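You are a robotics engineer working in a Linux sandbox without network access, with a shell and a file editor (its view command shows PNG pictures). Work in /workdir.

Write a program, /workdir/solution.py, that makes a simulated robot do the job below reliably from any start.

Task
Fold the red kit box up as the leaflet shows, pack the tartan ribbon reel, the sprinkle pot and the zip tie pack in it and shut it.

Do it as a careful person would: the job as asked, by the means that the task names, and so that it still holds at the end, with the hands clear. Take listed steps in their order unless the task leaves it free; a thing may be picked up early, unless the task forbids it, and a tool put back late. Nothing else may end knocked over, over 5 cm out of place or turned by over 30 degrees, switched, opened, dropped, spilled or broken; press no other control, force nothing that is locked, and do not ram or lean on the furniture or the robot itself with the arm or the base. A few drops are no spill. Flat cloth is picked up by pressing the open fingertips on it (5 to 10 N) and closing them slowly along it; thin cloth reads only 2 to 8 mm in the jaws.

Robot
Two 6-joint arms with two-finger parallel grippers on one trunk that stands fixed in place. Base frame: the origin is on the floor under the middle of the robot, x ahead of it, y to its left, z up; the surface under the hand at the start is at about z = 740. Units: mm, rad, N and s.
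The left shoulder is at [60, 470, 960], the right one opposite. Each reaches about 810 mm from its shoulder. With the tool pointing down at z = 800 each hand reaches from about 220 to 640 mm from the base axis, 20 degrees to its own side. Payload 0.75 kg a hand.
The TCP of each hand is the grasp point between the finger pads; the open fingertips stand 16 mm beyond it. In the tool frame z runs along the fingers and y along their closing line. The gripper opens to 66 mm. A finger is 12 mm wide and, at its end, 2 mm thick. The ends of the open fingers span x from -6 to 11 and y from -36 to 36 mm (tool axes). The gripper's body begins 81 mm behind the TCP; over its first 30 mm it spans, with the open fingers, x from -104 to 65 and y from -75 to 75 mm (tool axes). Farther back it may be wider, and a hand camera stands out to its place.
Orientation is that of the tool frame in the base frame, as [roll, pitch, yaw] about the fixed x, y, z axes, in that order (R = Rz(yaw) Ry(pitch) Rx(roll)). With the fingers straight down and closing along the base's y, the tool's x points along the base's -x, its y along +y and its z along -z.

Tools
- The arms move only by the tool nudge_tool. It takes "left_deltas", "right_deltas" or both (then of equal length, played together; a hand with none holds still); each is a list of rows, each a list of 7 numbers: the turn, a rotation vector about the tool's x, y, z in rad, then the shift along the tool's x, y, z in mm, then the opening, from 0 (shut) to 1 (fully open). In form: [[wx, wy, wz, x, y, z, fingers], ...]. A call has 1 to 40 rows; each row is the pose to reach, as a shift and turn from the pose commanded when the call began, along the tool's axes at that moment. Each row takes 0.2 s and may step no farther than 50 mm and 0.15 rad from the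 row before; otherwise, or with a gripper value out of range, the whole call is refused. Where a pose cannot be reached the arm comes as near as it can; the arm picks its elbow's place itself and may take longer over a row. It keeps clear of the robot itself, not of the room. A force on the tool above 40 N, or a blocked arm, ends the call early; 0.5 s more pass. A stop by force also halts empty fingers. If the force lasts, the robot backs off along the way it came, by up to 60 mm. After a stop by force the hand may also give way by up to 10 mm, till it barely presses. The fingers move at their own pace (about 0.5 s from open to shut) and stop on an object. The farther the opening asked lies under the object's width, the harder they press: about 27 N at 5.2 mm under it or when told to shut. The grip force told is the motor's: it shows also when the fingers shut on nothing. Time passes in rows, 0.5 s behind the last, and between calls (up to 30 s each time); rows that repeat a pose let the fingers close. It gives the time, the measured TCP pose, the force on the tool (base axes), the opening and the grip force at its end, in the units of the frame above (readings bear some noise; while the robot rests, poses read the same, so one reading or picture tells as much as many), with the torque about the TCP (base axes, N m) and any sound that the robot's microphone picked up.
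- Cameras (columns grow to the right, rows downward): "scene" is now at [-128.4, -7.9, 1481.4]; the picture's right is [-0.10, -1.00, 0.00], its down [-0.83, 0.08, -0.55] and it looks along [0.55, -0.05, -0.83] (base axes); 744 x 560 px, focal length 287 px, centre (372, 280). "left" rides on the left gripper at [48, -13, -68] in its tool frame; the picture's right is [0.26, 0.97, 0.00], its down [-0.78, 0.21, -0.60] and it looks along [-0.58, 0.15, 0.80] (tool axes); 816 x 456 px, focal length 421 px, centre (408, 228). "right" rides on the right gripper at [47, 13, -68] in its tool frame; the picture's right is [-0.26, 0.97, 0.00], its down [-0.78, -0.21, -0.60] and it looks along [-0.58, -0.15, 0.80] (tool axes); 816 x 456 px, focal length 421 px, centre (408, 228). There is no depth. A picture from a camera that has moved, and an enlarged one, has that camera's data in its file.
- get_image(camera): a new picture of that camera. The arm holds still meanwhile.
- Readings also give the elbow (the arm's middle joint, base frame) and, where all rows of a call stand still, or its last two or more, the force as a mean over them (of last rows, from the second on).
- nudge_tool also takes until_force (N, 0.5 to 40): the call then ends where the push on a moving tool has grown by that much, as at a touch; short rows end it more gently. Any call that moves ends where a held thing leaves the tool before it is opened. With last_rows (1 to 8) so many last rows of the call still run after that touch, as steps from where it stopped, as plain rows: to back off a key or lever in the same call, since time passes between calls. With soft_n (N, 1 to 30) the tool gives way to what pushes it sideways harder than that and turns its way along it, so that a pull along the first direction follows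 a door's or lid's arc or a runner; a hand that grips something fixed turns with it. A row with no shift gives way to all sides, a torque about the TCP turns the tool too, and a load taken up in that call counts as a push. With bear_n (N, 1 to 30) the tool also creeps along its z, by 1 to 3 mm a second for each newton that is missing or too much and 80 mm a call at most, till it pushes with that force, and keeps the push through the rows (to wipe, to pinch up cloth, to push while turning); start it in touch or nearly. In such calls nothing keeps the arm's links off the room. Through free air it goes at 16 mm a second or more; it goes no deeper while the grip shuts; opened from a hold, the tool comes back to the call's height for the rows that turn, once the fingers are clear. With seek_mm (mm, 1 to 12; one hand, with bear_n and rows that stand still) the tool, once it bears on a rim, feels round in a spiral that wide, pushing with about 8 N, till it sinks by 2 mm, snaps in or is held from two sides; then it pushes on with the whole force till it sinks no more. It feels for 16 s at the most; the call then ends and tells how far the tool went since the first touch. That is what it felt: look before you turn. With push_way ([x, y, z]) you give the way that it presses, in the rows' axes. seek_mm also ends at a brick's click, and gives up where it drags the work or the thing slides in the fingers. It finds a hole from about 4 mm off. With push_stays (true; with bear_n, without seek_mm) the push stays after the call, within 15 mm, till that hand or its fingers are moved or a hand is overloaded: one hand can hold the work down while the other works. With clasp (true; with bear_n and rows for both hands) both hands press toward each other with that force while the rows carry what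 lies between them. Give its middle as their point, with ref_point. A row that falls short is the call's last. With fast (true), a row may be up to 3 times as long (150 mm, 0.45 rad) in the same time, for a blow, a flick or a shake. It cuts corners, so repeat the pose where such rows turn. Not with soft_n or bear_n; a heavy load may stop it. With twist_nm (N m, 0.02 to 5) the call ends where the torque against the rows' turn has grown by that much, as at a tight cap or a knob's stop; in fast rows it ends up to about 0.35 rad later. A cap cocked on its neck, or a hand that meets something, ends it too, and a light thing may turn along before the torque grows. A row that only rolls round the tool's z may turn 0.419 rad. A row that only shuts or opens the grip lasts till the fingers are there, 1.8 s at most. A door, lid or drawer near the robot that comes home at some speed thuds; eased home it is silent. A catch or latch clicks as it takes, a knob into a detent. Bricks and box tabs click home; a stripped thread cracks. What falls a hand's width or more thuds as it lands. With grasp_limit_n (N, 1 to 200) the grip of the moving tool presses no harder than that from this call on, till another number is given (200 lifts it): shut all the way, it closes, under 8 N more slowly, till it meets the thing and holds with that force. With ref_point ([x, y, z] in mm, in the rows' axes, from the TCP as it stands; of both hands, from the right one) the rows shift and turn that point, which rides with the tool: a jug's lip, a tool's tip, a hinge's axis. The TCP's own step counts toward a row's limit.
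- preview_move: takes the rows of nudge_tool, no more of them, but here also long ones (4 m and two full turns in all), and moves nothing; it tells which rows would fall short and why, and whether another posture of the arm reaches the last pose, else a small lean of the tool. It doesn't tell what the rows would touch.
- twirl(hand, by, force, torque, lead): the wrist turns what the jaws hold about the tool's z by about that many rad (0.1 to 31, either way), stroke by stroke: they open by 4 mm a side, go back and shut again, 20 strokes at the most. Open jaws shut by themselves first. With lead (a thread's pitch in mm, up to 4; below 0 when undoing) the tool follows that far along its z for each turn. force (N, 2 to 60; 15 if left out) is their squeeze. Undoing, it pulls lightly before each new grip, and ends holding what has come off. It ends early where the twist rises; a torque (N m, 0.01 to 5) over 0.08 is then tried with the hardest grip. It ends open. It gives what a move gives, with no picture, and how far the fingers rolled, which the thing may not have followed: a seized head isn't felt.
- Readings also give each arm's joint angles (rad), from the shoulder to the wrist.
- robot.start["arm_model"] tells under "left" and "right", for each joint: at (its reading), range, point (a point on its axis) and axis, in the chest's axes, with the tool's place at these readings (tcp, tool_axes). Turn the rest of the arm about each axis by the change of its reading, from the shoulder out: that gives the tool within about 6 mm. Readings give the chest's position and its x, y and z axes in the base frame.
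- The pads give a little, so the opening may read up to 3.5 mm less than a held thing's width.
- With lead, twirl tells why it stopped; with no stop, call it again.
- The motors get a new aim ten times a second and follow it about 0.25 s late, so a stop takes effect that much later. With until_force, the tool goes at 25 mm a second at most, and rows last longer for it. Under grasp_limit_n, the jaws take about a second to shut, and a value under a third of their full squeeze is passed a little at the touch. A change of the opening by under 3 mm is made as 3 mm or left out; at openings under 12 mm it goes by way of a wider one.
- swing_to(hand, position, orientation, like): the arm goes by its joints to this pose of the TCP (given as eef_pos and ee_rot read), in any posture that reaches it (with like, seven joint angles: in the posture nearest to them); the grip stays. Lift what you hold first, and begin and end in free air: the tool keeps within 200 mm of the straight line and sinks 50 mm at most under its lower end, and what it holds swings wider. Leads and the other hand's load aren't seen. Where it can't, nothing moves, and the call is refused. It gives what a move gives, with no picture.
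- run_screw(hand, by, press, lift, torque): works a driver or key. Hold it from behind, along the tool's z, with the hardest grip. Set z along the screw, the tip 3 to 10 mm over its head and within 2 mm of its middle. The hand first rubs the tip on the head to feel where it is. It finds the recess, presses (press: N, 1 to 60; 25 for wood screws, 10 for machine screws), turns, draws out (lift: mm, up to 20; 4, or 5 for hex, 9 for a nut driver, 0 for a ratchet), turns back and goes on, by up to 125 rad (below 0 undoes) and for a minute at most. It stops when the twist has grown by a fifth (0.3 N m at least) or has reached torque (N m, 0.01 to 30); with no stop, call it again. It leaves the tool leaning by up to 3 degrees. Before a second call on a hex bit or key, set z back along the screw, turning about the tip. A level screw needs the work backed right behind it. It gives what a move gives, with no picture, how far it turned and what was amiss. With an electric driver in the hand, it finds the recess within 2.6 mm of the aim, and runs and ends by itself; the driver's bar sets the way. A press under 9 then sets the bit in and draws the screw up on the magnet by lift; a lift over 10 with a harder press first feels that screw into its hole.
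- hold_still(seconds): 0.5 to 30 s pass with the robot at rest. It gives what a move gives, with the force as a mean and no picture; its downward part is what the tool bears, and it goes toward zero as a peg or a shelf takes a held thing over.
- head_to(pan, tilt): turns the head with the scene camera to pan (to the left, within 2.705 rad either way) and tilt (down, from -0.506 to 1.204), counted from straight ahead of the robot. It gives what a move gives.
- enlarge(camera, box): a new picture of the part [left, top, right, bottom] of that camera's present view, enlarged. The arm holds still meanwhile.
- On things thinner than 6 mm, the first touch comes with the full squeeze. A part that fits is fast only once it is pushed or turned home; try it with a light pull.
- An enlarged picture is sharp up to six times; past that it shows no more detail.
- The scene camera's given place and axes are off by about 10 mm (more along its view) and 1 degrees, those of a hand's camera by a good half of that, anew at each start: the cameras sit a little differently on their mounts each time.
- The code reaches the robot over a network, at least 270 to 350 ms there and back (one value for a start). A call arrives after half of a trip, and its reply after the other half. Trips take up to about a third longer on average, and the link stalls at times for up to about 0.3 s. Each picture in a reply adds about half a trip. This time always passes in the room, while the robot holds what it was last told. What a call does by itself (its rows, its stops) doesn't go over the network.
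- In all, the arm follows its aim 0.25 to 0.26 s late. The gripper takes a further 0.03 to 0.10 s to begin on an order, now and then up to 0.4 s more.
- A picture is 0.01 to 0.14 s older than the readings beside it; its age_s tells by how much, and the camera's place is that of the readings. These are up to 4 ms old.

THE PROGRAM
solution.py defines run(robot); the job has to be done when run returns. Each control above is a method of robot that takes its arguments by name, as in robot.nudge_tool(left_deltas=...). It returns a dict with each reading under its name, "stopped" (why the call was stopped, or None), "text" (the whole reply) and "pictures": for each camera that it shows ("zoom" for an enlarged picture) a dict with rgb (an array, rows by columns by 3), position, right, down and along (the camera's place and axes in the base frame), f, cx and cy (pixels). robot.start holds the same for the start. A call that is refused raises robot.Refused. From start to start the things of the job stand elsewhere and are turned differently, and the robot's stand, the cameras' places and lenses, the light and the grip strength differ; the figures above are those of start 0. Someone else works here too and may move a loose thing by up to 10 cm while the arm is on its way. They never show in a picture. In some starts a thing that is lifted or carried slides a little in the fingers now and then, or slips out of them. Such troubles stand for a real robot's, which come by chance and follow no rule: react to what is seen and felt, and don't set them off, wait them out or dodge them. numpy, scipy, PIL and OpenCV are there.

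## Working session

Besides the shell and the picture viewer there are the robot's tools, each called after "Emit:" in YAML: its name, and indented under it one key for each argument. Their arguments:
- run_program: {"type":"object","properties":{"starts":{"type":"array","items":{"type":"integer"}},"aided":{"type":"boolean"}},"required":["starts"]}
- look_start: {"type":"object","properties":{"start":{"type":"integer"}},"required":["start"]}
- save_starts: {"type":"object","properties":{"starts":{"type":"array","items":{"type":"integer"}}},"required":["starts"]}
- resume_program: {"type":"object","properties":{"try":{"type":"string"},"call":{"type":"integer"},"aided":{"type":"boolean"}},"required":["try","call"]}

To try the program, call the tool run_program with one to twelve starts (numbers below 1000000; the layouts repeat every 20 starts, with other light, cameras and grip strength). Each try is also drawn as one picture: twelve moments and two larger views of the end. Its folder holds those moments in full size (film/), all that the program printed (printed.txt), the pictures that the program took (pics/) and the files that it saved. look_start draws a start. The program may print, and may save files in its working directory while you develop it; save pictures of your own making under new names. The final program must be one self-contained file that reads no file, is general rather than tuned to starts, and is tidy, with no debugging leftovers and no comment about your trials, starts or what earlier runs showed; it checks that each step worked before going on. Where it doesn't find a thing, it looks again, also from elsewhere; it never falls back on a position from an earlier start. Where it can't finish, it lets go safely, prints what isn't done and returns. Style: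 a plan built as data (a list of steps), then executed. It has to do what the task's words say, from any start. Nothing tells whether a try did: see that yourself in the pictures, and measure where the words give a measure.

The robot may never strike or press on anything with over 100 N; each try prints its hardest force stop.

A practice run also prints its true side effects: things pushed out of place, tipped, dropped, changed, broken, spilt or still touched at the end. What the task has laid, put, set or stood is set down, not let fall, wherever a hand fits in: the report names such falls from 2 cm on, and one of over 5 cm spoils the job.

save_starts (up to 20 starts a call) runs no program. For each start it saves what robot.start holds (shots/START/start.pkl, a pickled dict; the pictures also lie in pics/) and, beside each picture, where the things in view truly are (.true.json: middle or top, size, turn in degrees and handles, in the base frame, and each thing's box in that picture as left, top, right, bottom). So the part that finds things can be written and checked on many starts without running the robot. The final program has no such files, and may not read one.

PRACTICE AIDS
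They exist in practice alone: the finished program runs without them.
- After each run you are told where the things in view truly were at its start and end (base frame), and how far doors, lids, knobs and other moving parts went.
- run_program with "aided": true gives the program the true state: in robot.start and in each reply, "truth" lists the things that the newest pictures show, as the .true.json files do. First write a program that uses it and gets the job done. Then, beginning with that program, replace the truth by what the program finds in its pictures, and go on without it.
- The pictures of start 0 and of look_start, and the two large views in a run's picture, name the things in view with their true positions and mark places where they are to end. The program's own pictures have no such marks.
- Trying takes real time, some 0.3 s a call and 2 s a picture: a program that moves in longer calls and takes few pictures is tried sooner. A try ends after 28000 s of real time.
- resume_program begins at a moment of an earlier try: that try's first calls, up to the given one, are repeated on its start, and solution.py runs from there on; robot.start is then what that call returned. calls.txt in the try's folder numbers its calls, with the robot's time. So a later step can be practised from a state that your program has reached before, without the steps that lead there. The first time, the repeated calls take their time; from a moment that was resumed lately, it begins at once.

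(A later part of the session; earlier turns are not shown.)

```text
truly, at the end (base frame, mm): red kit box middle [413.0, -234.0, 742.0], turned 177.0 degrees; tartan ribbon reel middle [508.0, 108.0, 756.0], turned 100.0 degrees; red kit box inside top [413.0, -236.0, 743.0], turned 177.0 degrees; sprinkle pot middle [424.0, 93.0, 757.0], turned 100.0 degrees; zip tie pack middle [340.0, 78.0, 754.0], turned 100.0 degrees; red kit box lid flap middle [396.0, -601.0, 742.0], turned to 0.0 degrees (shut 90.0, open 0.0); red kit box right lid wing middle [289.0, -481.0, 742.0], turned to 0.0 degrees (shut 90.0, open 0.0); red kit box lid middle [402.0, -483.0, 741.0], turned to 0.0 degrees (shut 90.0, open 0.0); red kit box right back ear middle [305.0, -356.0, 767.0], turned to -7.2 degrees (shut 90.0, open 0.0); red kit box left lid wing middle [514.0, -492.0, 742.0], turned to 0.1 degrees (shut 90.0, open 0.0); towel middle [430.0, 283.0, 761.0], its own corners [[564.0, 297.0, 742.0], [491.0, 345.0, 741.0], [295.0, 219.0, 763.0], [421.0, 298.0, 783.0]], 21% lying open; red kit box back wall middle [407.0, -361.0, 742.0], turned to -0.0 degrees (shut 90.0, open 0.0); red kit box left back ear middle [522.0, -358.0, 769.0], turned to -44.7 degrees (shut 90.0, open 0.0); red t-shirt middle [474.0, -853.0, 772.0], its own corners (two of the hem, then the upper outer ends) [[470.0, -774.0, 741.0], [478.0, -846.0, 741.0], [376.0, -902.0, 741.0], [551.0, -798.0, 741.0]], the middle of its top edge [451.0, -937.0, 745.0], 21% lying open; red kit box right side middle [315.0, -230.0, 767.0], turned to 85.3 degrees (shut 90.0, open 0.0); red kit box left side middle [507.0, -239.0, 767.0], turned to 95.6 degrees (shut 90.0, open 0.0)
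truly, parts that move: red kit box left side turns from 90 (shut) to 0 (open) degrees: 0 at the start, 0 to 160.9 on the way, 95.6 at the end; red kit box inner wall turns from 90 (shut) to 0 (open) degrees: 0 at the start, 0 to 0.1 on the way, 0.1 at the end; red kit box front wall turns from 90 (shut) to 0 (open) degrees: -0 at the start, -0 to -0 on the way, -0 at the end; red kit box left front ear turns from 90 (shut) to 0 (open) degrees: -0 at the start, -78.6 to -0 on the way, -18.6 at the end; red kit box wall top turns from 90 (shut) to 0 (open) degrees: -0 at the start, -0.1 to 0.1 on the way, 0.1 at the end; red kit box back wall turns from 90 (shut) to 0 (open) degrees: -0 at the start, -0 to -0 on the way, -0 at the end; red kit box left back ear turns from 90 (shut) to 0 (open) degrees: 0 at the start, -78.5 to 0 on the way, -44.7 at the end; red kit box right side turns from 90 (shut) to 0 (open) degrees: 0 at the start, 0 to 146.2 on the way, 85.3 at the end
Trying to fold the right side: a move ended early (stopped in row 2 (right hand): the force on the tool passed its limit at 40 N (the readings are from after the stop); the commanded pose is now the measured one).
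Trying to fold the right side: a move ended early (stopped in row 20 (right hand): the force on the tool passed its limit at 40 N (the readings are from after the stop); the commanded pose is now the measured one).
Trying to fold the right side: a move ended early (stopped in row 20 (right hand): the force on the tool passed its limit at 44 N (the readings are from after the stop); the commanded pose is now the measured one).
Trying to fold the right side: a move ended early (stopped in row 20 (right hand): the force on the tool passed its limit at 42 N (the readings are from after the stop); the commanded pose is now the measured one).
Trying to fold the right side: a move ended early (stopped in row 20 (right hand): the force on the tool passed its limit at 42 N (the readings are from after the stop); the commanded pose is now the measured one).
NOT DONE fold the right side

start 29: the program ran to its end; ended at 1053 s after 363 calls; force stops 0; side effects: none; picture: runs/073_start29/film.png
truly, at the start (base frame, mm): red kit box middle [407.0, -102.0, 741.0], turned -148.0 degrees; tartan ribbon reel middle [326.0, 212.0, 756.0], turned -97.0 degrees; red kit box inside top [408.0, -104.0, 743.0], turned -148.0 degrees; sprinkle pot middle [411.0, 201.0, 757.0], turned -97.0 degrees; zip tie pack middle [495.0, 191.0, 754.0], turned -97.0 degrees; trims tray middle [415.0, 201.0, 746.0], turned -97.0 degrees; red kit box right side middle [304.0, -167.0, 741.0], turned to 0.0 degrees (shut 90.0, open 0.0); red kit box right front ear middle [236.0, -59.0, 741.0], turned to -0.0 degrees (shut 90.0, open 0.0); red kit box front wall middle [340.0, 5.0, 741.0], turned to -0.0 degrees (shut 90.0, open 0.0); red kit box wall top middle [324.0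, 30.0, 741.0], turned to -0.0 degrees (shut 90.0, open 0.0); red kit box inner wall middle [309.0, 54.0, 741.0], turned to 0.0 degrees (shut 90.0, open 0.0); red kit box right back ear middle [372.0, -275.0, 741.0], turned to 0.0 degrees (shut 90.0, open 0.0); red kit box back wall middle [475.0, -210.0, 741.0], turned to -0.0 degrees (shut 90.0, open 0.0); towel middle [530.0, 383.0, 761.0], its own corners [[664.0, 397.0, 742.0], [591.0, 445.0, 741.0], [395.0, 319.0, 763.0], [521.0, 398.0, 783.0]], 21% lying open; red kit box left front ear middle [443.0, 70.0, 741.0], turned to -0.0 degrees (shut 90.0, open 0.0); red kit box left side middle [511.0, -37.0, 741.0], turned to 0.0 degrees (shut 90.0, open 0.0)
truly, at the end (base frame, mm): red kit box middle [359.0, -88.0, 741.0], turned -180.0 degrees; tartan ribbon reel middle [389.0, -109.0, 755.0], turned -51.0 degrees; zip tie pack middle [318.0, -89.0, 753.0], turned -90.0 degrees; towel middle [530.0, 383.0, 761.0], its own corners [[664.0, 397.0, 742.0], [591.0, 445.0, 741.0], [395.0, 319.0, 763.0], [521.0, 398.0, 783.0]], 21% lying open; red t-shirt middle [574.0, -753.0, 772.0], its own corners (two of the hem, then the upper outer ends) [[570.0, -674.0, 741.0], [578.0, -746.0, 741.0], [476.0, -802.0, 741.0], [651.0, -698.0, 741.0]], the middle of its top edge [551.0, -837.0, 745.0], 21% lying open; trims tray middle [416.0, 202.0, 746.0], turned -97.0 degrees; red kit box back wall middle [360.0, -190.0, 767.0], turned to 87.6 degrees (shut 90.0, open 0.0); red kit box right back ear middle [292.0, -187.0, 767.0], turned to 89.5 degrees (shut 90.0, open 0.0)
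truly, parts that move: red kit box right side turns from 90 (shut) to 0 (open) degrees: 0 at the start, 0 to 160.5 on the way, 90 at the end; red kit box right front ear turns from 90 (shut) to 0 (open) degrees: -0 at the start, -77.2 to 148.5 on the way, 89.6 at the end; red kit box front wall turns from 90 (shut) to 0 (open) degrees: -0 at the start, -0 to 90.5 on the way, 89.5 at the end; red kit box wall top turns from 90 (shut) to 0 (open) degrees: -0 at the start, -0.1 to 88.3 on the way, 87.8 at the end; red kit box inner wall turns from 90 (shut) to 0 (open) degrees: 0 at the start, -1.5 to 109.9 on the way, 91.5 at the end; red kit box right back ear turns from 90 (shut) to 0 (open) degrees: 0 at the start, -77.1 to 96.4 on the way, 89.5 at the end; red kit box back wall turns from 90 (shut) to 0 (open) degrees: -0 at the start, -0.2 to 90.5 on the way, 87.6 at the end; red kit box left front ear turns from 90 (shut) to 0 (open) degrees: -0 at the start, -78 to 104.9 on the way, 89.6 at the end
Trying to fold the left front ear: the hands find no postures for it.

start 32: the program ran to its end; ended at 542 s after 217 calls; force stops 5, the hardest at 40 N; side effects: none; picture: runs/073_start32/film.png
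truly, at the start (base frame, mm): red kit box middle [331.0, -275.0, 741.0], turned 170.0 degrees; tartan ribbon reel middle [374.0, 95.0, 756.0], turned -92.0 degrees; red kit box inside top [330.0, -276.0, 743.0], turned 170.0 degrees; sprinkle pot middle [458.0, 92.0, 757.0], turned -92.0 degrees; zip tie pack middle [543.0, 89.0, 754.0], turned -92.0 degrees; red kit box left side middle [451.0, -295.0, 741.0], turned to 0.0 degrees (shut 90.0, open 0.0); red kit box left back ear middle [430.0, -420.0, 741.0], turned to 0.0 degrees (shut 90.0, open 0.0); red kit box left front ear middle [472.0, -169.0, 741.0], turned to -0.0 degrees (shut 90.0, open 0.0); red kit box back wall middle [310.0, -400.0, 741.0], turned to -0.0 degrees (shut 90.0, open 0.0); trims tray middle [463.0, 92.0, 746.0], turned -92.0 degrees; red kit box front wall middle [352.0, -149.0, 741.0], turned to -0.0 degrees (shut 90.0, open 0.0); red kit box wall top middle [357.0, -121.0, 741.0], turned to -0.0 degrees (shut 90.0, open 0.0); red kit box left lid wing middle [399.0, -543.0, 741.0], turned to 0.0 degrees (shut 90.0, open 0.0); red kit box inner wall middle [362.0, -93.0, 741.0], turned to 0.0 degrees (shut 90.0, open 0.0); red kit box right side middle [210.0, -254.0, 741.0], turned to -0.0 degrees (shut 90.0, open 0.0); towel middle [480.0, 283.0, 761.0], its own corners [[614.0, 297.0, 742.0], [541.0, 345.0, 741.0], [345.0, 219.0, 763.0], [471.0, 298.0, 783.0]], 21% lying open
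truly, at the end (base frame, mm): red kit box middle [431.0, -222.0, 742.0], turned 176.0 degrees; tartan ribbon reel middle [374.0, 95.0, 756.0], turned -92.0 degrees; red kit box inside top [431.0, -224.0, 743.0], turned 176.0 degrees; sprinkle pot middle [458.0, 92.0, 757.0], turned -92.0 degrees; zip tie pack middle [543.0, 89.0, 754.0], turned -92.0 degrees; red kit box lid flap middle [407.0, -588.0, 742.0], turned to 0.0 degrees (shut 90.0, open 0.0); red kit box right lid wing middle [303.0, -467.0, 742.0], turned to 0.1 degrees (shut 90.0, open 0.0); red kit box lid middle [415.0, -471.0, 741.0], turned to 0.0 degrees (shut 90.0, open 0.0); red kit box right back ear middle [322.0, -342.0, 767.0], turned to -4.7 degrees (shut 90.0, open 0.0); red kit box left lid wing middle [527.0, -481.0, 742.0], turned to 0.0 degrees (shut 90.0, open 0.0); towel middle [480.0, 283.0, 761.0], its own corners [[614.0, 297.0, 742.0], [541.0, 345.0, 741.0], [345.0, 219.0, 763.0], [471.0, 298.0, 783.0]], 21% lying open; red kit box back wall middle [423.0, -349.0, 742.0], turned to -0.0 degrees (shut 90.0, open 0.0); red kit box left back ear middle [537.0, -347.0, 769.0], turned to -45.0 degrees (shut 90.0, open 0.0); red kit box right side middle [332.0, -216.0, 767.0], turned to 84.6 degrees (shut 90.0, open 0.0); red t-shirt middle [524.0, -853.0, 772.0], its own corners (two of the hem, then the upper outer ends) [[520.0, -774.0, 741.0], [528.0, -846.0, 741.0], [426.0, -902.0, 741.0], [601.0, -798.0, 741.0]], the middle of its top edge [501.0, -937.0, 745.0], 21% lying open; red kit box left side middle [525.0, -228.0, 767.0], turned to 95.6 degrees (shut 90.0, open 0.0)
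truly, parts that move: red kit box left side turns from 90 (shut) to 0 (open) degrees: 0 at the start, 0 to 161.1 on the way, 95.6 at the end; red kit box left back ear turns from 90 (shut) to 0 (open) degrees: 0 at the start, -78.9 to 0 on the way, -45 at the end; red kit box left front ear turns from 90 (shut) to 0 (open) degrees: -0 at the start, -78.9 to -0 on the way, -44.9 at the end; red kit box back wall turns from 90 (shut) to 0 (open) degrees: -0 at the start, -0.1 to -0 on the way, -0 at the end; red kit box front wall turns from 90 (shut) to 0 (open) degrees: -0 at the start, -0 to -0 on the way, -0 at the end; red kit box wall top turns from 90 (shut) to 0 (open) degrees: -0 at the start, -0.1 to 0.2 on the way, 0.1 at the end; red kit box left lid wing turns from 90 (shut) to 0 (open) degrees: 0 at the start, 0 to 0.1 on the way, 0 at the end; red kit box inner wall turns from 90 (shut) to 0 (open) degrees: 0 at the start, 0 to 0.1 on the way, 0 at the end
Trying to fold the right side: a move ended early (stopped in row 2 (right hand): the force on the tool passed its limit at 40 N (the readings are from after the stop); the commanded pose is now the measured one).
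Trying to fold the right side: a move ended early (stopped in row 20 (right hand): the force on the tool passed its limit at 40 N (the readings are from after the stop); the commanded pose is now the measured one).
Trying to fold the right side: a move ended early (stopped in row 20 (right hand): the force on the tool passed its limit at 40 N (the readings are from after the stop); the commanded pose is now the measured one).
Trying to fold the right side: a move ended early (stopped in row 21 (right hand): the force on the tool passed its limit at 40 N (the readings are from after the stop); the commanded pose is now the measured one).
Trying to fold the right side: a move ended early (stopped in row 20 (right hand): the force on the tool passed its limit at 40 N (the readings are from after the stop); the commanded pose is now the measured one).
NOT DONE fold the right side

start 39: the program ran to its end; ended at 479 s after 191 calls; force stops 5, the hardest at 44 N; side effects: none; picture: runs/073_start39/film.png
truly, at the start (base frame, mm): red kit box middle [439.0, -287.0, 741.0], turned 179.0 degrees; tartan ribbon reel middle [375.0, 73.0, 756.0], turned -87.0 degrees; red kit box inside top [439.0, -289.0, 743.0], turned 179.0 degrees; sprinkle pot middle [460.0, 77.0, 757.0], turned -87.0 degrees; zip tie pack middle [544.0, 81.0, 754.0], turned -87.0 degrees; red kit box right side middle [317.0, -284.0, 741.0], turned to 0.0 degrees (shut 90.0, open 0.0); red kit box front wall middle [442.0, -160.0, 741.0], turned to -0.0 degrees (shut 90.0, open 0.0); red kit box wall top middle [443.0, -131.0, 741.0], turned to -0.0 degrees (shut 90.0, open 0.0); red kit box back wall middle [436.0, -414.0, 741.0], turned to -0.0 degrees (shut 90.0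, open 0.0); red kit box left side middle [561.0, -290.0, 741.0], turned to 0.0 degrees (shut 90.0, open 0.0); red kit box right front ear middle [320.0, -156.0, 741.0], turned to -0.0 degrees (shut 90.0, open 0.0); red kit box inner wall middle [444.0, -102.0, 741.0], turned to 0.0 degrees (shut 90.0, open 0.0); red kit box right back ear middle [314.0, -411.0, 741.0], turned to 0.0 degrees (shut 90.0, open 0.0); red kit box left front ear middle [564.0, -163.0, 741.0], turned to -0.0 degrees (shut 90.0, open 0.0); trims tray middle [465.0, 77.0, 746.0], turned -87.0 degrees; red kit box left back ear middle [558.0, -417.0, 741.0], turned to 0.0 degrees (shut 90.0, open 0.0)
truly, at the end (base frame, mm): red kit box middle [427.0, -233.0, 742.0], turned 176.0 degrees; tartan ribbon reel middle [375.0, 73.0, 756.0], turned -87.0 degrees; red kit box inside top [427.0, -235.0, 743.0], turned 176.0 degrees; sprinkle pot middle [460.0, 77.0, 757.0], turned -87.0 degrees; zip tie pack middle [544.0, 81.0, 754.0], turned -87.0 degrees; red kit box lid flap middle [402.0, -599.0, 742.0], turned to 0.0 degrees (shut 90.0, open 0.0); red kit box right lid wing middle [298.0, -477.0, 742.0], turned to 0.0 degrees (shut 90.0, open 0.0); red kit box lid middle [410.0, -482.0, 741.0], turned to 0.0 degrees (shut 90.0, open 0.0); red kit box right back ear middle [317.0, -352.0, 767.0], turned to -7.8 degrees (shut 90.0, open 0.0); red kit box left lid wing middle [522.0, -493.0, 742.0], turned to 0.0 degrees (shut 90.0, open 0.0); red kit box back wall middle [418.0, -360.0, 741.0], turned to -0.0 degrees (shut 90.0, open 0.0); towel middle [530.0, 284.0, 761.0], its own corners [[664.0, 298.0, 742.0], [591.0, 345.0, 741.0], [395.0, 219.0, 763.0], [520.0, 298.0, 783.0]], 21% lying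 open; red kit box left back ear middle [540.0, -368.0, 742.0], turned to 0.0 degrees (shut 90.0, open 0.0); red kit box right side middle [329.0, -226.0, 767.0], turned to 85.9 degrees (shut 90.0, open 0.0); red t-shirt middle [575.0, -853.0, 772.0], its own corners (two of the hem, then the upper outer ends) [[570.0, -774.0, 741.0], [578.0, -846.0, 741.0], [476.0, -902.0, 741.0], [652.0, -798.0, 741.0]], the middle of its top edge [552.0, -937.0, 745.0], 21% lying open
truly, parts that move: red kit box right side turns from 90 (shut) to 0 (open) degrees: 0 at the start, 0 to 145.8 on the way, 85.9 at the end; red kit box front wall turns from 90 (shut) to 0 (open) degrees: -0 at the start, -0 to -0 on the way, -0 at the end; red kit box wall top turns from 90 (shut) to 0 (open) degrees: -0 at the start, -0.1 to 0.2 on the way, 0.1 at the end; red kit box back wall turns from 90 (shut) to 0 (open) degrees: -0 at the start, -0.1 to -0 on the way, -0 at the end; red kit box left side turns from 90 (shut) to 0 (open) degrees: 0 at the start, 0 to 0 on the way, 0 at the end; red kit box right front ear turns from 90 (shut) to 0 (open) degrees: -0 at the start, -22.2 to -0 on the way, -7.6 at the end; red kit box inner wall turns from 90 (shut) to 0 (open) degrees: 0 at the start, 0 to 0.1 on the way, 0.1 at the end; red kit box right back ear turns from 90 (shut) to 0 (open) degrees: 0 at the start, -22.5 to 0.1 on the way, -7.8 at the end
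Trying to fold the right side: a move ended early (stopped in row 2 (right hand): the force on the tool passed its limit at 40 N (the readings are from after the stop); the commanded pose is now the measured one).
Trying to fold the right side: a move ended early (stopped in row 20 (right hand): the force on the tool passed its limit at 40 N (the readings are from after the stop); the commanded pose is now the measured one).
Trying to fold the right side: a move ended early (stopped in row 19 (right hand): the force on the tool passed its limit at 44 N (the readings are from after the stop); the commanded pose is now the measured one).
Trying to fold the right side: a move ended early (stopped in row 20 (right hand): the force on the tool passed its limit at 42 N (the readings are from after the stop); the commanded pose is now the measured one).
Trying to fold the right side: a move ended early (stopped in row 20 (right hand): the force on the tool passed its limit at 42 N (the readings are from after the stop); the commanded pose is now the measured one).
NOT DONE fold the right side
```

```bash
cd /workdir; for s in 21 23 24 28 32 39 29; do grep -A8 'FOLD THE RIGHT SIDE try 0' runs/073_start$s/log.txt | grep plan | head -1; done; sed -n '/FOLD THE RIGHT SIDE try 0/,/try 1/p' runs/073_start23/detail.txt | grep -v '^  look' | tail -12 | cut -c1-200
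```

```text
  plan 71 r 0.8 (-80,-35,0,-1) l 1.3 (-45,-120) cpu 3.4
  plan 100 r 0.9 (-80,-35,0,-1) l 1.4 (-10,-120) cpu 4.1
  plan 100 r 0.8 (-80,-35,0,1) l 0.9 (-45,-120) cpu 6.5
  plan 96 r 0.8 (-80,-35,0,-1) l 2.4 (-10,-120) cpu 6.2
  plan 96 r 0.8 (-80,-35,0,-1) l 2.8 (-45,-120) cpu 2.7
  plan 70 r 0.8 (-80,-35,0,-1) l 2.4 (-10,-120) cpu 7.2
  plan 74 r 0.8 (-80,-35,0,-1) l 1.9 (-45,-80) cpu 4.0
111 nudg t272 | l0 at -9 -117 7 short 0 -0 -0 push 0 0 -21 F 1 -2 23 gap 60 grip 0.1 | r6 at 123 -35 31 short -0 -0 1 push 0 0 0 F -1 -2 3 gap 62 grip 0.0
112 nudg t280 | l36 at -10 -117 6 short 1 -0 -0 push 2 0 -21 F -2 0 22 gap 60 grip 0.0 | r36 at 46 -36 28 short -3 1 -8 push -4 -0 -8 F 20 19 27 gap 37 grip 5.4
   # 113 ['stopped in row 2 (right hand): the force on the tool passed its limit at 40 N (the readings are from after the stop); the commanded pose is now the measured one']
113 nudg t281 | l0 at -10 -116 7 short 1 -1 -1 push 2 0 -21 F 1 -2 2 gap 60 grip 0.0 | r2 at 45 -35 26 short -2 0 -6 push -4 -0 -8 F 3 3 6 gap 36 grip 1.5
  !! 113 Trying to fold the right side: a move ended early (stopped in row 2 (right hand): the force on the tool passed its limit at 40 N (the readings are from after the stop); the commanded pose is 
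114 nudg t285 | l12 at -32 -141 87 short 18 -7 -47 push 0 0 0 F -10 9 -7 gap 66 grip 0.0
115 nudg t287 | r9 at 45 -39 82 short 3 3 -10 push 0 0 0 F 1 4 -6 gap 66 grip 0.1
116 nudg t292 | l19 at 98 -643 249 short -7 3 -5 push 0 0 0 F -10 -0 1 gap 66 grip 0.2
117 swin t293 | l0 at 96 -641 248 short -6 2 -3 push 0 0 0 F 7 -1 -4 gap 66 grip 0.0
118 nudg t300 | r28 at 62 399 245 short 1 1 -1 push 0 0 0 F -9 2 1 gap 66 grip 0.1
119 swin t301 | r0 at 66 400 245 short -3 0 -1 push 0 0 0 F -2 1 -2 gap 66 grip 0.1
FOLD THE RIGHT SIDE try 1 call 120 t 301
```

```bash
cd /workdir && ls && wc -l src/*.py && cat mk.sh
```

```text
__pycache__
detail.txt
dev
geo_truth.py
log.txt
mk.sh
pics
runs
shots
solution.py
src
start0
  132 src/a_base.py
  119 src/b_arm.py
  113 src/c_box.py
  216 src/d_sight.py
   77 src/e_table.py
  183 src/f_rig.py
  384 src/g_plan.py
  194 src/h_calib.py
  268 src/i_walls.py
  169 src/j_lid.py
  177 src/k_items.py
   88 src/z_run.py
 2120 total
#!/bin/bash
# mk.sh final | mk.sh dev [STOP text] [state.pkl] [extra.py]
cd /workdir
python3 - "$@" <<'PY'
import sys,glob,base64
a=sys.argv[1:]+['']*4
s='\n\n'.join(open(f).read().rstrip('\n')+'\n' for f in sorted(glob.glob('src/[a-z]_*.py')))
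if a[0]=='dev':
    s+="\nSTOP=%r\nSTATE=%r\n"%(a[1],base64.b64encode(open(a[2],'rb').read()).decode() if a[2] else '')+open('dev/harness.py').read()+(open(a[3]).read() if a[3] else '')
open('solution.py','w').write(s)
PY
python3 -c "import solution" && wc -l solution.py
```

```bash
cd /workdir && cat src/a_base.py src/b_arm.py src/c_box.py
```

```text
"""Folds the red kit box as its leaflet shows, packs the three trims in it and shuts it.

The box is followed in the scene camera as a jointed model, and the flat blank serves as
the target on which cameras and arms are calibrated. One hand holds the box down while
the other folds. Card springs back, so each crease is bent past its angle and then looked
at again. PLAN, at the end of the file, lists the steps.

Lengths are in mm and forces in N; creases and leans are in degrees, joints in rad.
"""
import re
from collections import namedtuple
from functools import partial
from itertools import product

import cv2
import numpy as np
from scipy.optimize import least_squares
from scipy.spatial.transform import Rotation

TABLE = 740.0
X, Y, UP = np.eye(3)
NOTHING = np.zeros(3)
DOWN = np.diag([-1.0, 1.0, -1.0])


class Stuck(Exception):
    """A step cannot go on the way it was planned."""


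# ---------------------------------------------------------------------------- geometry

def sin(degrees):
    return np.sin(np.radians(degrees))


def cos(degrees):
    return np.cos(np.radians(degrees))


def tan(degrees):
    return np.tan(np.radians(degrees))


def norm(v):
    return np.linalg.norm(v, axis=-1)


def unit(v):
    v = np.asarray(v, float)
    return v / (norm(v)[..., None] + 1e-12)


def cross(a, b):
    return np.array([a[1] * b[2] - a[2] * b[1], a[2] * b[0] - a[0] * b[2],
                     a[0] * b[1] - a[1] * b[0]])


def spin(axis, angle):
    """Rotation about a unit axis by an angle in rad."""
    x, y, z = axis
    K = np.array([[0, -z, y], [z, 0, -x], [-y, x, 0]])
    return np.eye(3) + np.sin(angle) * K + (1 - np.cos(angle)) * K @ K


def turn(axis, degrees):
    return spin(axis, np.radians(degrees))


def rotvec(R):
    return Rotation.from_matrix(R).as_rotvec()


def frame(z, y):
    """Orientation with the given z axis and a y axis as near as can be to the given one."""
    z = unit(z)
    y = unit(y - z * (z @ y))
    return np.array([cross(y, z), y, z]).T


def pose(R, p):
    T = np.eye(4)
    T[:3, :3], T[:3, 3] = R, p
    return T


def on_table(x, y, yaw):
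    return pose(turn(UP, yaw), (x, y, TABLE))


def heading(T):
    return np.degrees(np.arctan2(T[1, 0], T[0, 0]))


def twist(x):
    """Pose from a rotation vector and a shift."""
    return pose(spin(unit(x[:3]), norm(x[:3])), x[3:6])


def inv(T):
    return pose(T[:3, :3].T, -T[:3, :3].T @ T[:3, 3])


def apply(T, points):
    return np.asarray(points, float) @ T[:3, :3].T + T[:3, 3]


def shifted(T, by):
    return pose(T[:3, :3], T[:3, 3] + by)


def between(A, B, t):
    step = twist(np.r_[rotvec(A[:3, :3].T @ B[:3, :3]) * t, NOTHING])
    return shifted(A @ step, (B[:3, 3] - A[:3, 3]) * t)


def count_steps(A, B, length, angle):
    """How many steps of at most this length and angle (rad) lead from pose A to pose B."""
    need = max(norm(B[:3, 3] - A[:3, 3]) / length, norm(rotvec(A[:3, :3].T @ B[:3, :3])) / angle)
    return max(1, int(np.ceil(need - 1e-6)))


def line(A, B, length, angle):
    n = count_steps(A, B, length, angle)
    return [between(A, B, k / n) for k in range(1, n + 1)]


def block_distance(points, low, high):
    """Signed distance of points from an axis-aligned block."""
    d = np.maximum(np.asarray(low) - points, points - np.asarray(high))
    return norm(np.maximum(d, 0)) + np.minimum(d.max(-1), 0)


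# ---------------------------------------------------------------------------- the arms

SIGN = {'left': -1.0, 'right': 1.0}
OTHER = {'left': 'right', 'right': 'left'}
SHOULDER = {hand: np.array([60, -470 * s, 960.0]) for hand, s in SIGN.items()}
JOINT_LOW = np.array([-3.054, -1.815, 0.035, -3.054, -1.832, -3.054])
JOINT_HIGH = np.array([3.054, 1.221, 3.106, 3.054, 2.199, 3.054])
FLANGE = np.array([[0, 0, 1.0], [0, 1, 0], [-1, 0, 0]])
UPPER_ARM, CRANK, FOREARM, HAND = np.hypot(60, 300), np.arctan2(60, 300), 300.0, 200.0
FULL_GAP = 66.0
TIP_Z, TIP_X = 15.6, (-2.84, 7.06)

# How the soft joints fall short: sag per N m of weight, friction band, stiffness in N m/rad.
SAG = np.array([0, 2.85, 1.5, 9, 5, 0]) * 1e-3
BAND = np.array([3, 12.5, 8, 3, 5, 3.3]) * 1e-3
BAND_PER_LOAD = np.array([0, 1, 0, 0, 0, 0]) * 1e-3
STIFFNESS = np.array([150, 265, 227, 100, 150, 30.0])


def linkage(hand, q):
    """The tool's pose, and a point on each joint's axis and that axis."""
    s, shoulder = SIGN[hand], SHOULDER[hand]
    R0 = spin(UP, s * q[0])
    elbow = shoulder + R0 @ spin(Y, q[1]) @ (60, 0, 300)
    R2 = R0 @ spin(Y, q[1] + q[2] - np.pi / 2)
    wrist = elbow + FOREARM * R2[:, 0]
    R3 = R2 @ spin(X, s * q[3])
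    R5 = R3 @ spin(Y, q[4]) @ spin(X, s * q[5])
    points = np.array([shoulder, shoulder, elbow, wrist, wrist, wrist])
    axes = np.array([s * UP, R0[:, 1], R0[:, 1], s * R2[:, 0], R3[:, 1], s * R5[:, 0]])
    return pose(R5 @ FLANGE, wrist + HAND * R5[:, 0]), points, axes


def fk(hand, q):
    return linkage(hand, q)[0]


def ik(hand, T, near=None):
    """Joint angles (elbow up) for a tool pose, or None where it is out of reach."""
    s, d = SIGN[hand], T[:3, 3] - HAND * T[:3, 2] - SHOULDER[hand]
    out, far = np.hypot(d[0], d[1]), norm(d)
    if far > UPPER_ARM + FOREARM - 1:
        return None
    spread = np.clip((UPPER_ARM ** 2 + far ** 2 - FOREARM ** 2) / (2 * UPPER_ARM * far), -1, 1)
    upper = np.pi / 2 - np.arctan2(d[2], out) - np.arccos(spread)
    fore = np.arctan2(UPPER_ARM * np.cos(upper) - d[2], out - UPPER_ARM * np.sin(upper))
    swing = np.arctan2(d[1], d[0])
    M = (spin(UP, swing) @ spin(Y, fore)).T @ T[:3, :3] @ FLANGE.T
    rolls = s * np.arctan2((M[1, 0], M[0, 1]), (-M[2, 0], M[0, 2]))
    q = np.array([s * swing, upper - CRANK, fore - upper + CRANK + np.pi / 2,
                  rolls[0], np.arccos(np.clip(M[0, 0], -1, 1)), rolls[1]])
    if near is None:
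        return q
    flipped = q * (1, 1, 1, 1, -1, 1) - np.pi * np.sign(q) * (0, 0, 0, 1, 0, 1)
    return min(q, flipped, key=lambda option: np.abs(option - near).sum())


def margin(q):
    """How far a posture keeps from the joints' limits."""
    return -1 if q is None else min((q - JOINT_LOW).min(), (JOINT_HIGH - q).min())


def tip(gap=0, side=0):
    """A fingertip (side 1 or -1), or the point between the two, in the tool frame."""
    return np.array([np.mean(TIP_X), side * gap / 2, TIP_Z])


def jacobian(hand, q):
    T, points, axes = linkage(hand, q)
    return np.r_[np.cross(axes, apply(T, tip()) - points).T / 1000, axes.T]


def weight_torques(hand, q):
    T, points, axes = linkage(hand, q)
    torques = np.zeros(6)
    for kg, middle, joints in ((0.9, points[2], 2), (0.55, points[3], 4),
                               (0.9, apply(T, (-8, 0, -110)), 6)):
        levers = (np.cross(UP, middle - points) * axes).sum(1)
        torques[:joints] += 9.81e-3 * kg * levers[:joints]
    return torques


def hand_outline(hand):
    """Points on the hand's surface in the tool frame, and how each moves as the jaws open."""
    fingers = [(x, side * y, TIP_Z - d, side / 2) for d in (0, 10, 22, 36, 50, 66, 86)
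               for side in (1, -1) for x in (TIP_X[0] - .365 * min(d, 70), TIP_X[1] + .194 * d)
               for y in (.1 * d, 1.75 + .46 * min(d, 62))]
    rail = product((-25, 25), np.linspace(-75, 75, 7), (-76, -102), [0])
    camera = [(x, 13 * SIGN[hand] + y, z, 0) for x, z in ((38, -62), (65, -82), (60, -110))
              for y in (-22, 22)]
    motor = product((-104, -65), (-30, 30), (-90, -135), [0])
    return np.array([*fingers, *rail, *camera, *motor], float)


HAND_OUTLINE = {hand: hand_outline(hand) for hand in SIGN}


def hand_points(hand, gap):
    """The hand's outline at an opening; the first 24 points lie near the fingertips."""
    return HAND_OUTLINE[hand][:, :3] + HAND_OUTLINE[hand][:, 3:] * gap * Y


def arm_spheres(hand, q, gap):
    """Spheres (x, y, z, radius) that stand in for the hand and the forearm."""
    T, points, _ = linkage(hand, q)
    spheres = [(0, side * (gap / 2 + y), z, r) for side in (1, -1)
               for y, z, r in ((2, 8, 8), (7, -12, 14), (13, -35, 21), (17, -60, 27))]
    spheres += [(0, y, -88, 28) for y in (-55, -28, 0, 28, 55)]
    spheres += [(48, 13 * SIGN[hand], -84, 30), (-48, 0, -112, 32), (-80, 0, -112, 32),
                (0, 0, -125, 42), (0, 0, -165, 42), (0, 0, -205, 48)]
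    spheres = np.array(spheres, float)
    forearm = points[3] + np.outer((.15, .35, .55, .75, 1), points[2] - points[3])
    return np.r_[np.c_[apply(T, spheres[:, :3]), spheres[:, 3]], np.c_[forearm, [45] * 5]]


def sphere_gap(A, B):
    return (norm(A[:, None, :3] - B[None, :, :3]) - A[:, None, 3] - B[None, :, 3]).min()


# ---------------------------------------------------------------------------- the box
# The box frame has its origin under the middle of the base, y toward the lid and x toward
# the right side. Panels are given as they lie in the flat blank; 0 degrees is flat.

CARD = 3.0
Panel = namedtuple('Panel', 'parent hinge way outline')


def box_panels():
    def across(parent, y, way, half):
        return Panel(parent, (0, y, CARD / 2), way * Y, half + [(-a, b) for a, b in half[::-1]])

    panels = {
        'base': across(None, 0, 0, [(96.4, -101.7), (96.4, 101.7)]),
        'front wall': across('base', -101.7, -1, [(97.5, -152.6), (97.5, -101.7)]),
        'wall top': across('front wall', -152.6, -1, [(93, -159.5), (93, -152.6)]),
        'inner wall': across('wall top', -159.5, -1, [
            (35, -207.5), (37, -210.5), (69, -210.5), (71, -207.5), (90.3, -207.5), (93, -159.5)]),
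        'back wall': across('base', 101.7, 1, [(96, 101.7), (96, 152.7)]),
        'lid': across('back wall', 152.7, 1, [(92, 152.7), (92, 346)]),
        'flap': across('lid', 346, 1, [(86.5, 346), (75.5, 389)])}
    for side, s in (('right', 1), ('left', -1)):
        for name, parent, hinge, way, outline in (
                ('side', 'base', (96.4, 0), s * X,
                 [(96.4, -98.3), (146.6, -98.3), (146.6, 98.3), (96.4, 98.3)]),
                ('front ear', f'{side} side', (121, -98.3), -Y,
                 [(99.4, -157.3), (134.5, -157.3), (144.3, -138), (144.3, -98.3), (99.4, -98.3)]),
                ('back ear', f'{side} side', (121, 98.3), Y,
                 [(99.4, 98.3), (144.5, 98.3), (144.5, 137), (135, 156.3), (99.4, 156.3)]),
                ('wing', 'lid', (92, 250), s * X,
                 [(92, 158.5), (100, 160), (109, 166), (117.5, 176), (126, 189.5), (134.5, 206),
                  (134.5, 322.5), (92, 338.5)])):
            panels[f'{side} {name}'] = Panel(parent, (s * hinge[0], hinge[1], CARD / 2), way,
                                             [(s * x, y) for x, y in outline][::s])
    return panels


PANELS = box_panels()
NAMES = list(PANELS)
HINGES = NAMES[1:]
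FLAT = dict.fromkeys(HINGES, 0.0)
CORNERS = {name: np.c_[p.outline, np.zeros(len(p.outline))] for name, p in PANELS.items()}
ROLL = ('front wall', 'wall top', 'inner wall')
BACK = ('back wall', 'lid', 'flap')
WINGS = ('right wing', 'left wing')


def carries(hinge, name):
    """Whether a panel moves with a hinge."""
    return name == hinge or name is not None and carries(hinge, PANELS[name].parent)


def family(hinge):
    return [name for name in NAMES if carries(hinge, name)]


CARRIED = np.array([[carries(hinge, name) for hinge in HINGES] for name in NAMES])


def place(name, angles):
    """Pose of a panel in the box frame; creases that are not given lie flat."""
    return np.eye(4) if name == 'base' else place(PANELS[name].parent, angles) @ bend(name, angles)


def bend(name, angles):
    panel = PANELS[name]
    R = turn(cross(panel.way, UP), angles.get(name, 0))
    return pose(R, panel.hinge - R @ panel.hinge)


def places(angles):
    """Poses of all panels, in the order of NAMES."""
    found = {'base': np.eye(4)}
    for name in HINGES:
        found[name] = found[PANELS[name].parent] @ bend(name, angles)
    return np.array(list(found.values()))


def rim_samples(spacing):
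    """Points along every outline: panel, point, direction, and whether the edge is a cut."""
    rows = []
    for k, name in enumerate(NAMES):
        creases = [p for n, p in PANELS.items() if name in (n, p.parent) and p.parent]
        for a, b in zip(CORNERS[name], np.roll(CORNERS[name], -1, 0)):
            cut = not any(abs((a - p.hinge) @ p.way) + abs((b - p.hinge) @ p.way) < 1
                          for p in creases)
            n = int(norm(b - a) / spacing + .3)
            rows += [(k, a + (b - a) * (i + .5) / n, unit(b - a), cut) for i in range(n)]
    return [np.array(column) for column in zip(*rows)]


def hull_planes():
    """For each panel, lines (a, b, c) that all have a x + b y + c < 0 inside it."""
    planes = np.tile([0, 0, -1.0], (len(NAMES), 8, 1))
    for k, name in enumerate(NAMES):
        hull = cv2.convexHull(np.float32(PANELS[name].outline))[:, 0]
        out = unit((np.roll(hull, -1, 0) - hull)[:, ::-1] * (1, -1))
        planes[k, :len(hull)] = np.c_[out, -(out * hull).sum(1)]
    return planes


HULLS = hull_planes()


OUTLINE = rim_samples(18.0)


def box_points(B, angles):
    """Points along all edges of the box when it stands at B."""
    F = (B @ places(angles))[OUTLINE[0]]
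    return np.einsum('nij,nj->ni', F[:, :3, :3], OUTLINE[1]) + F[:, :3, 3]
```

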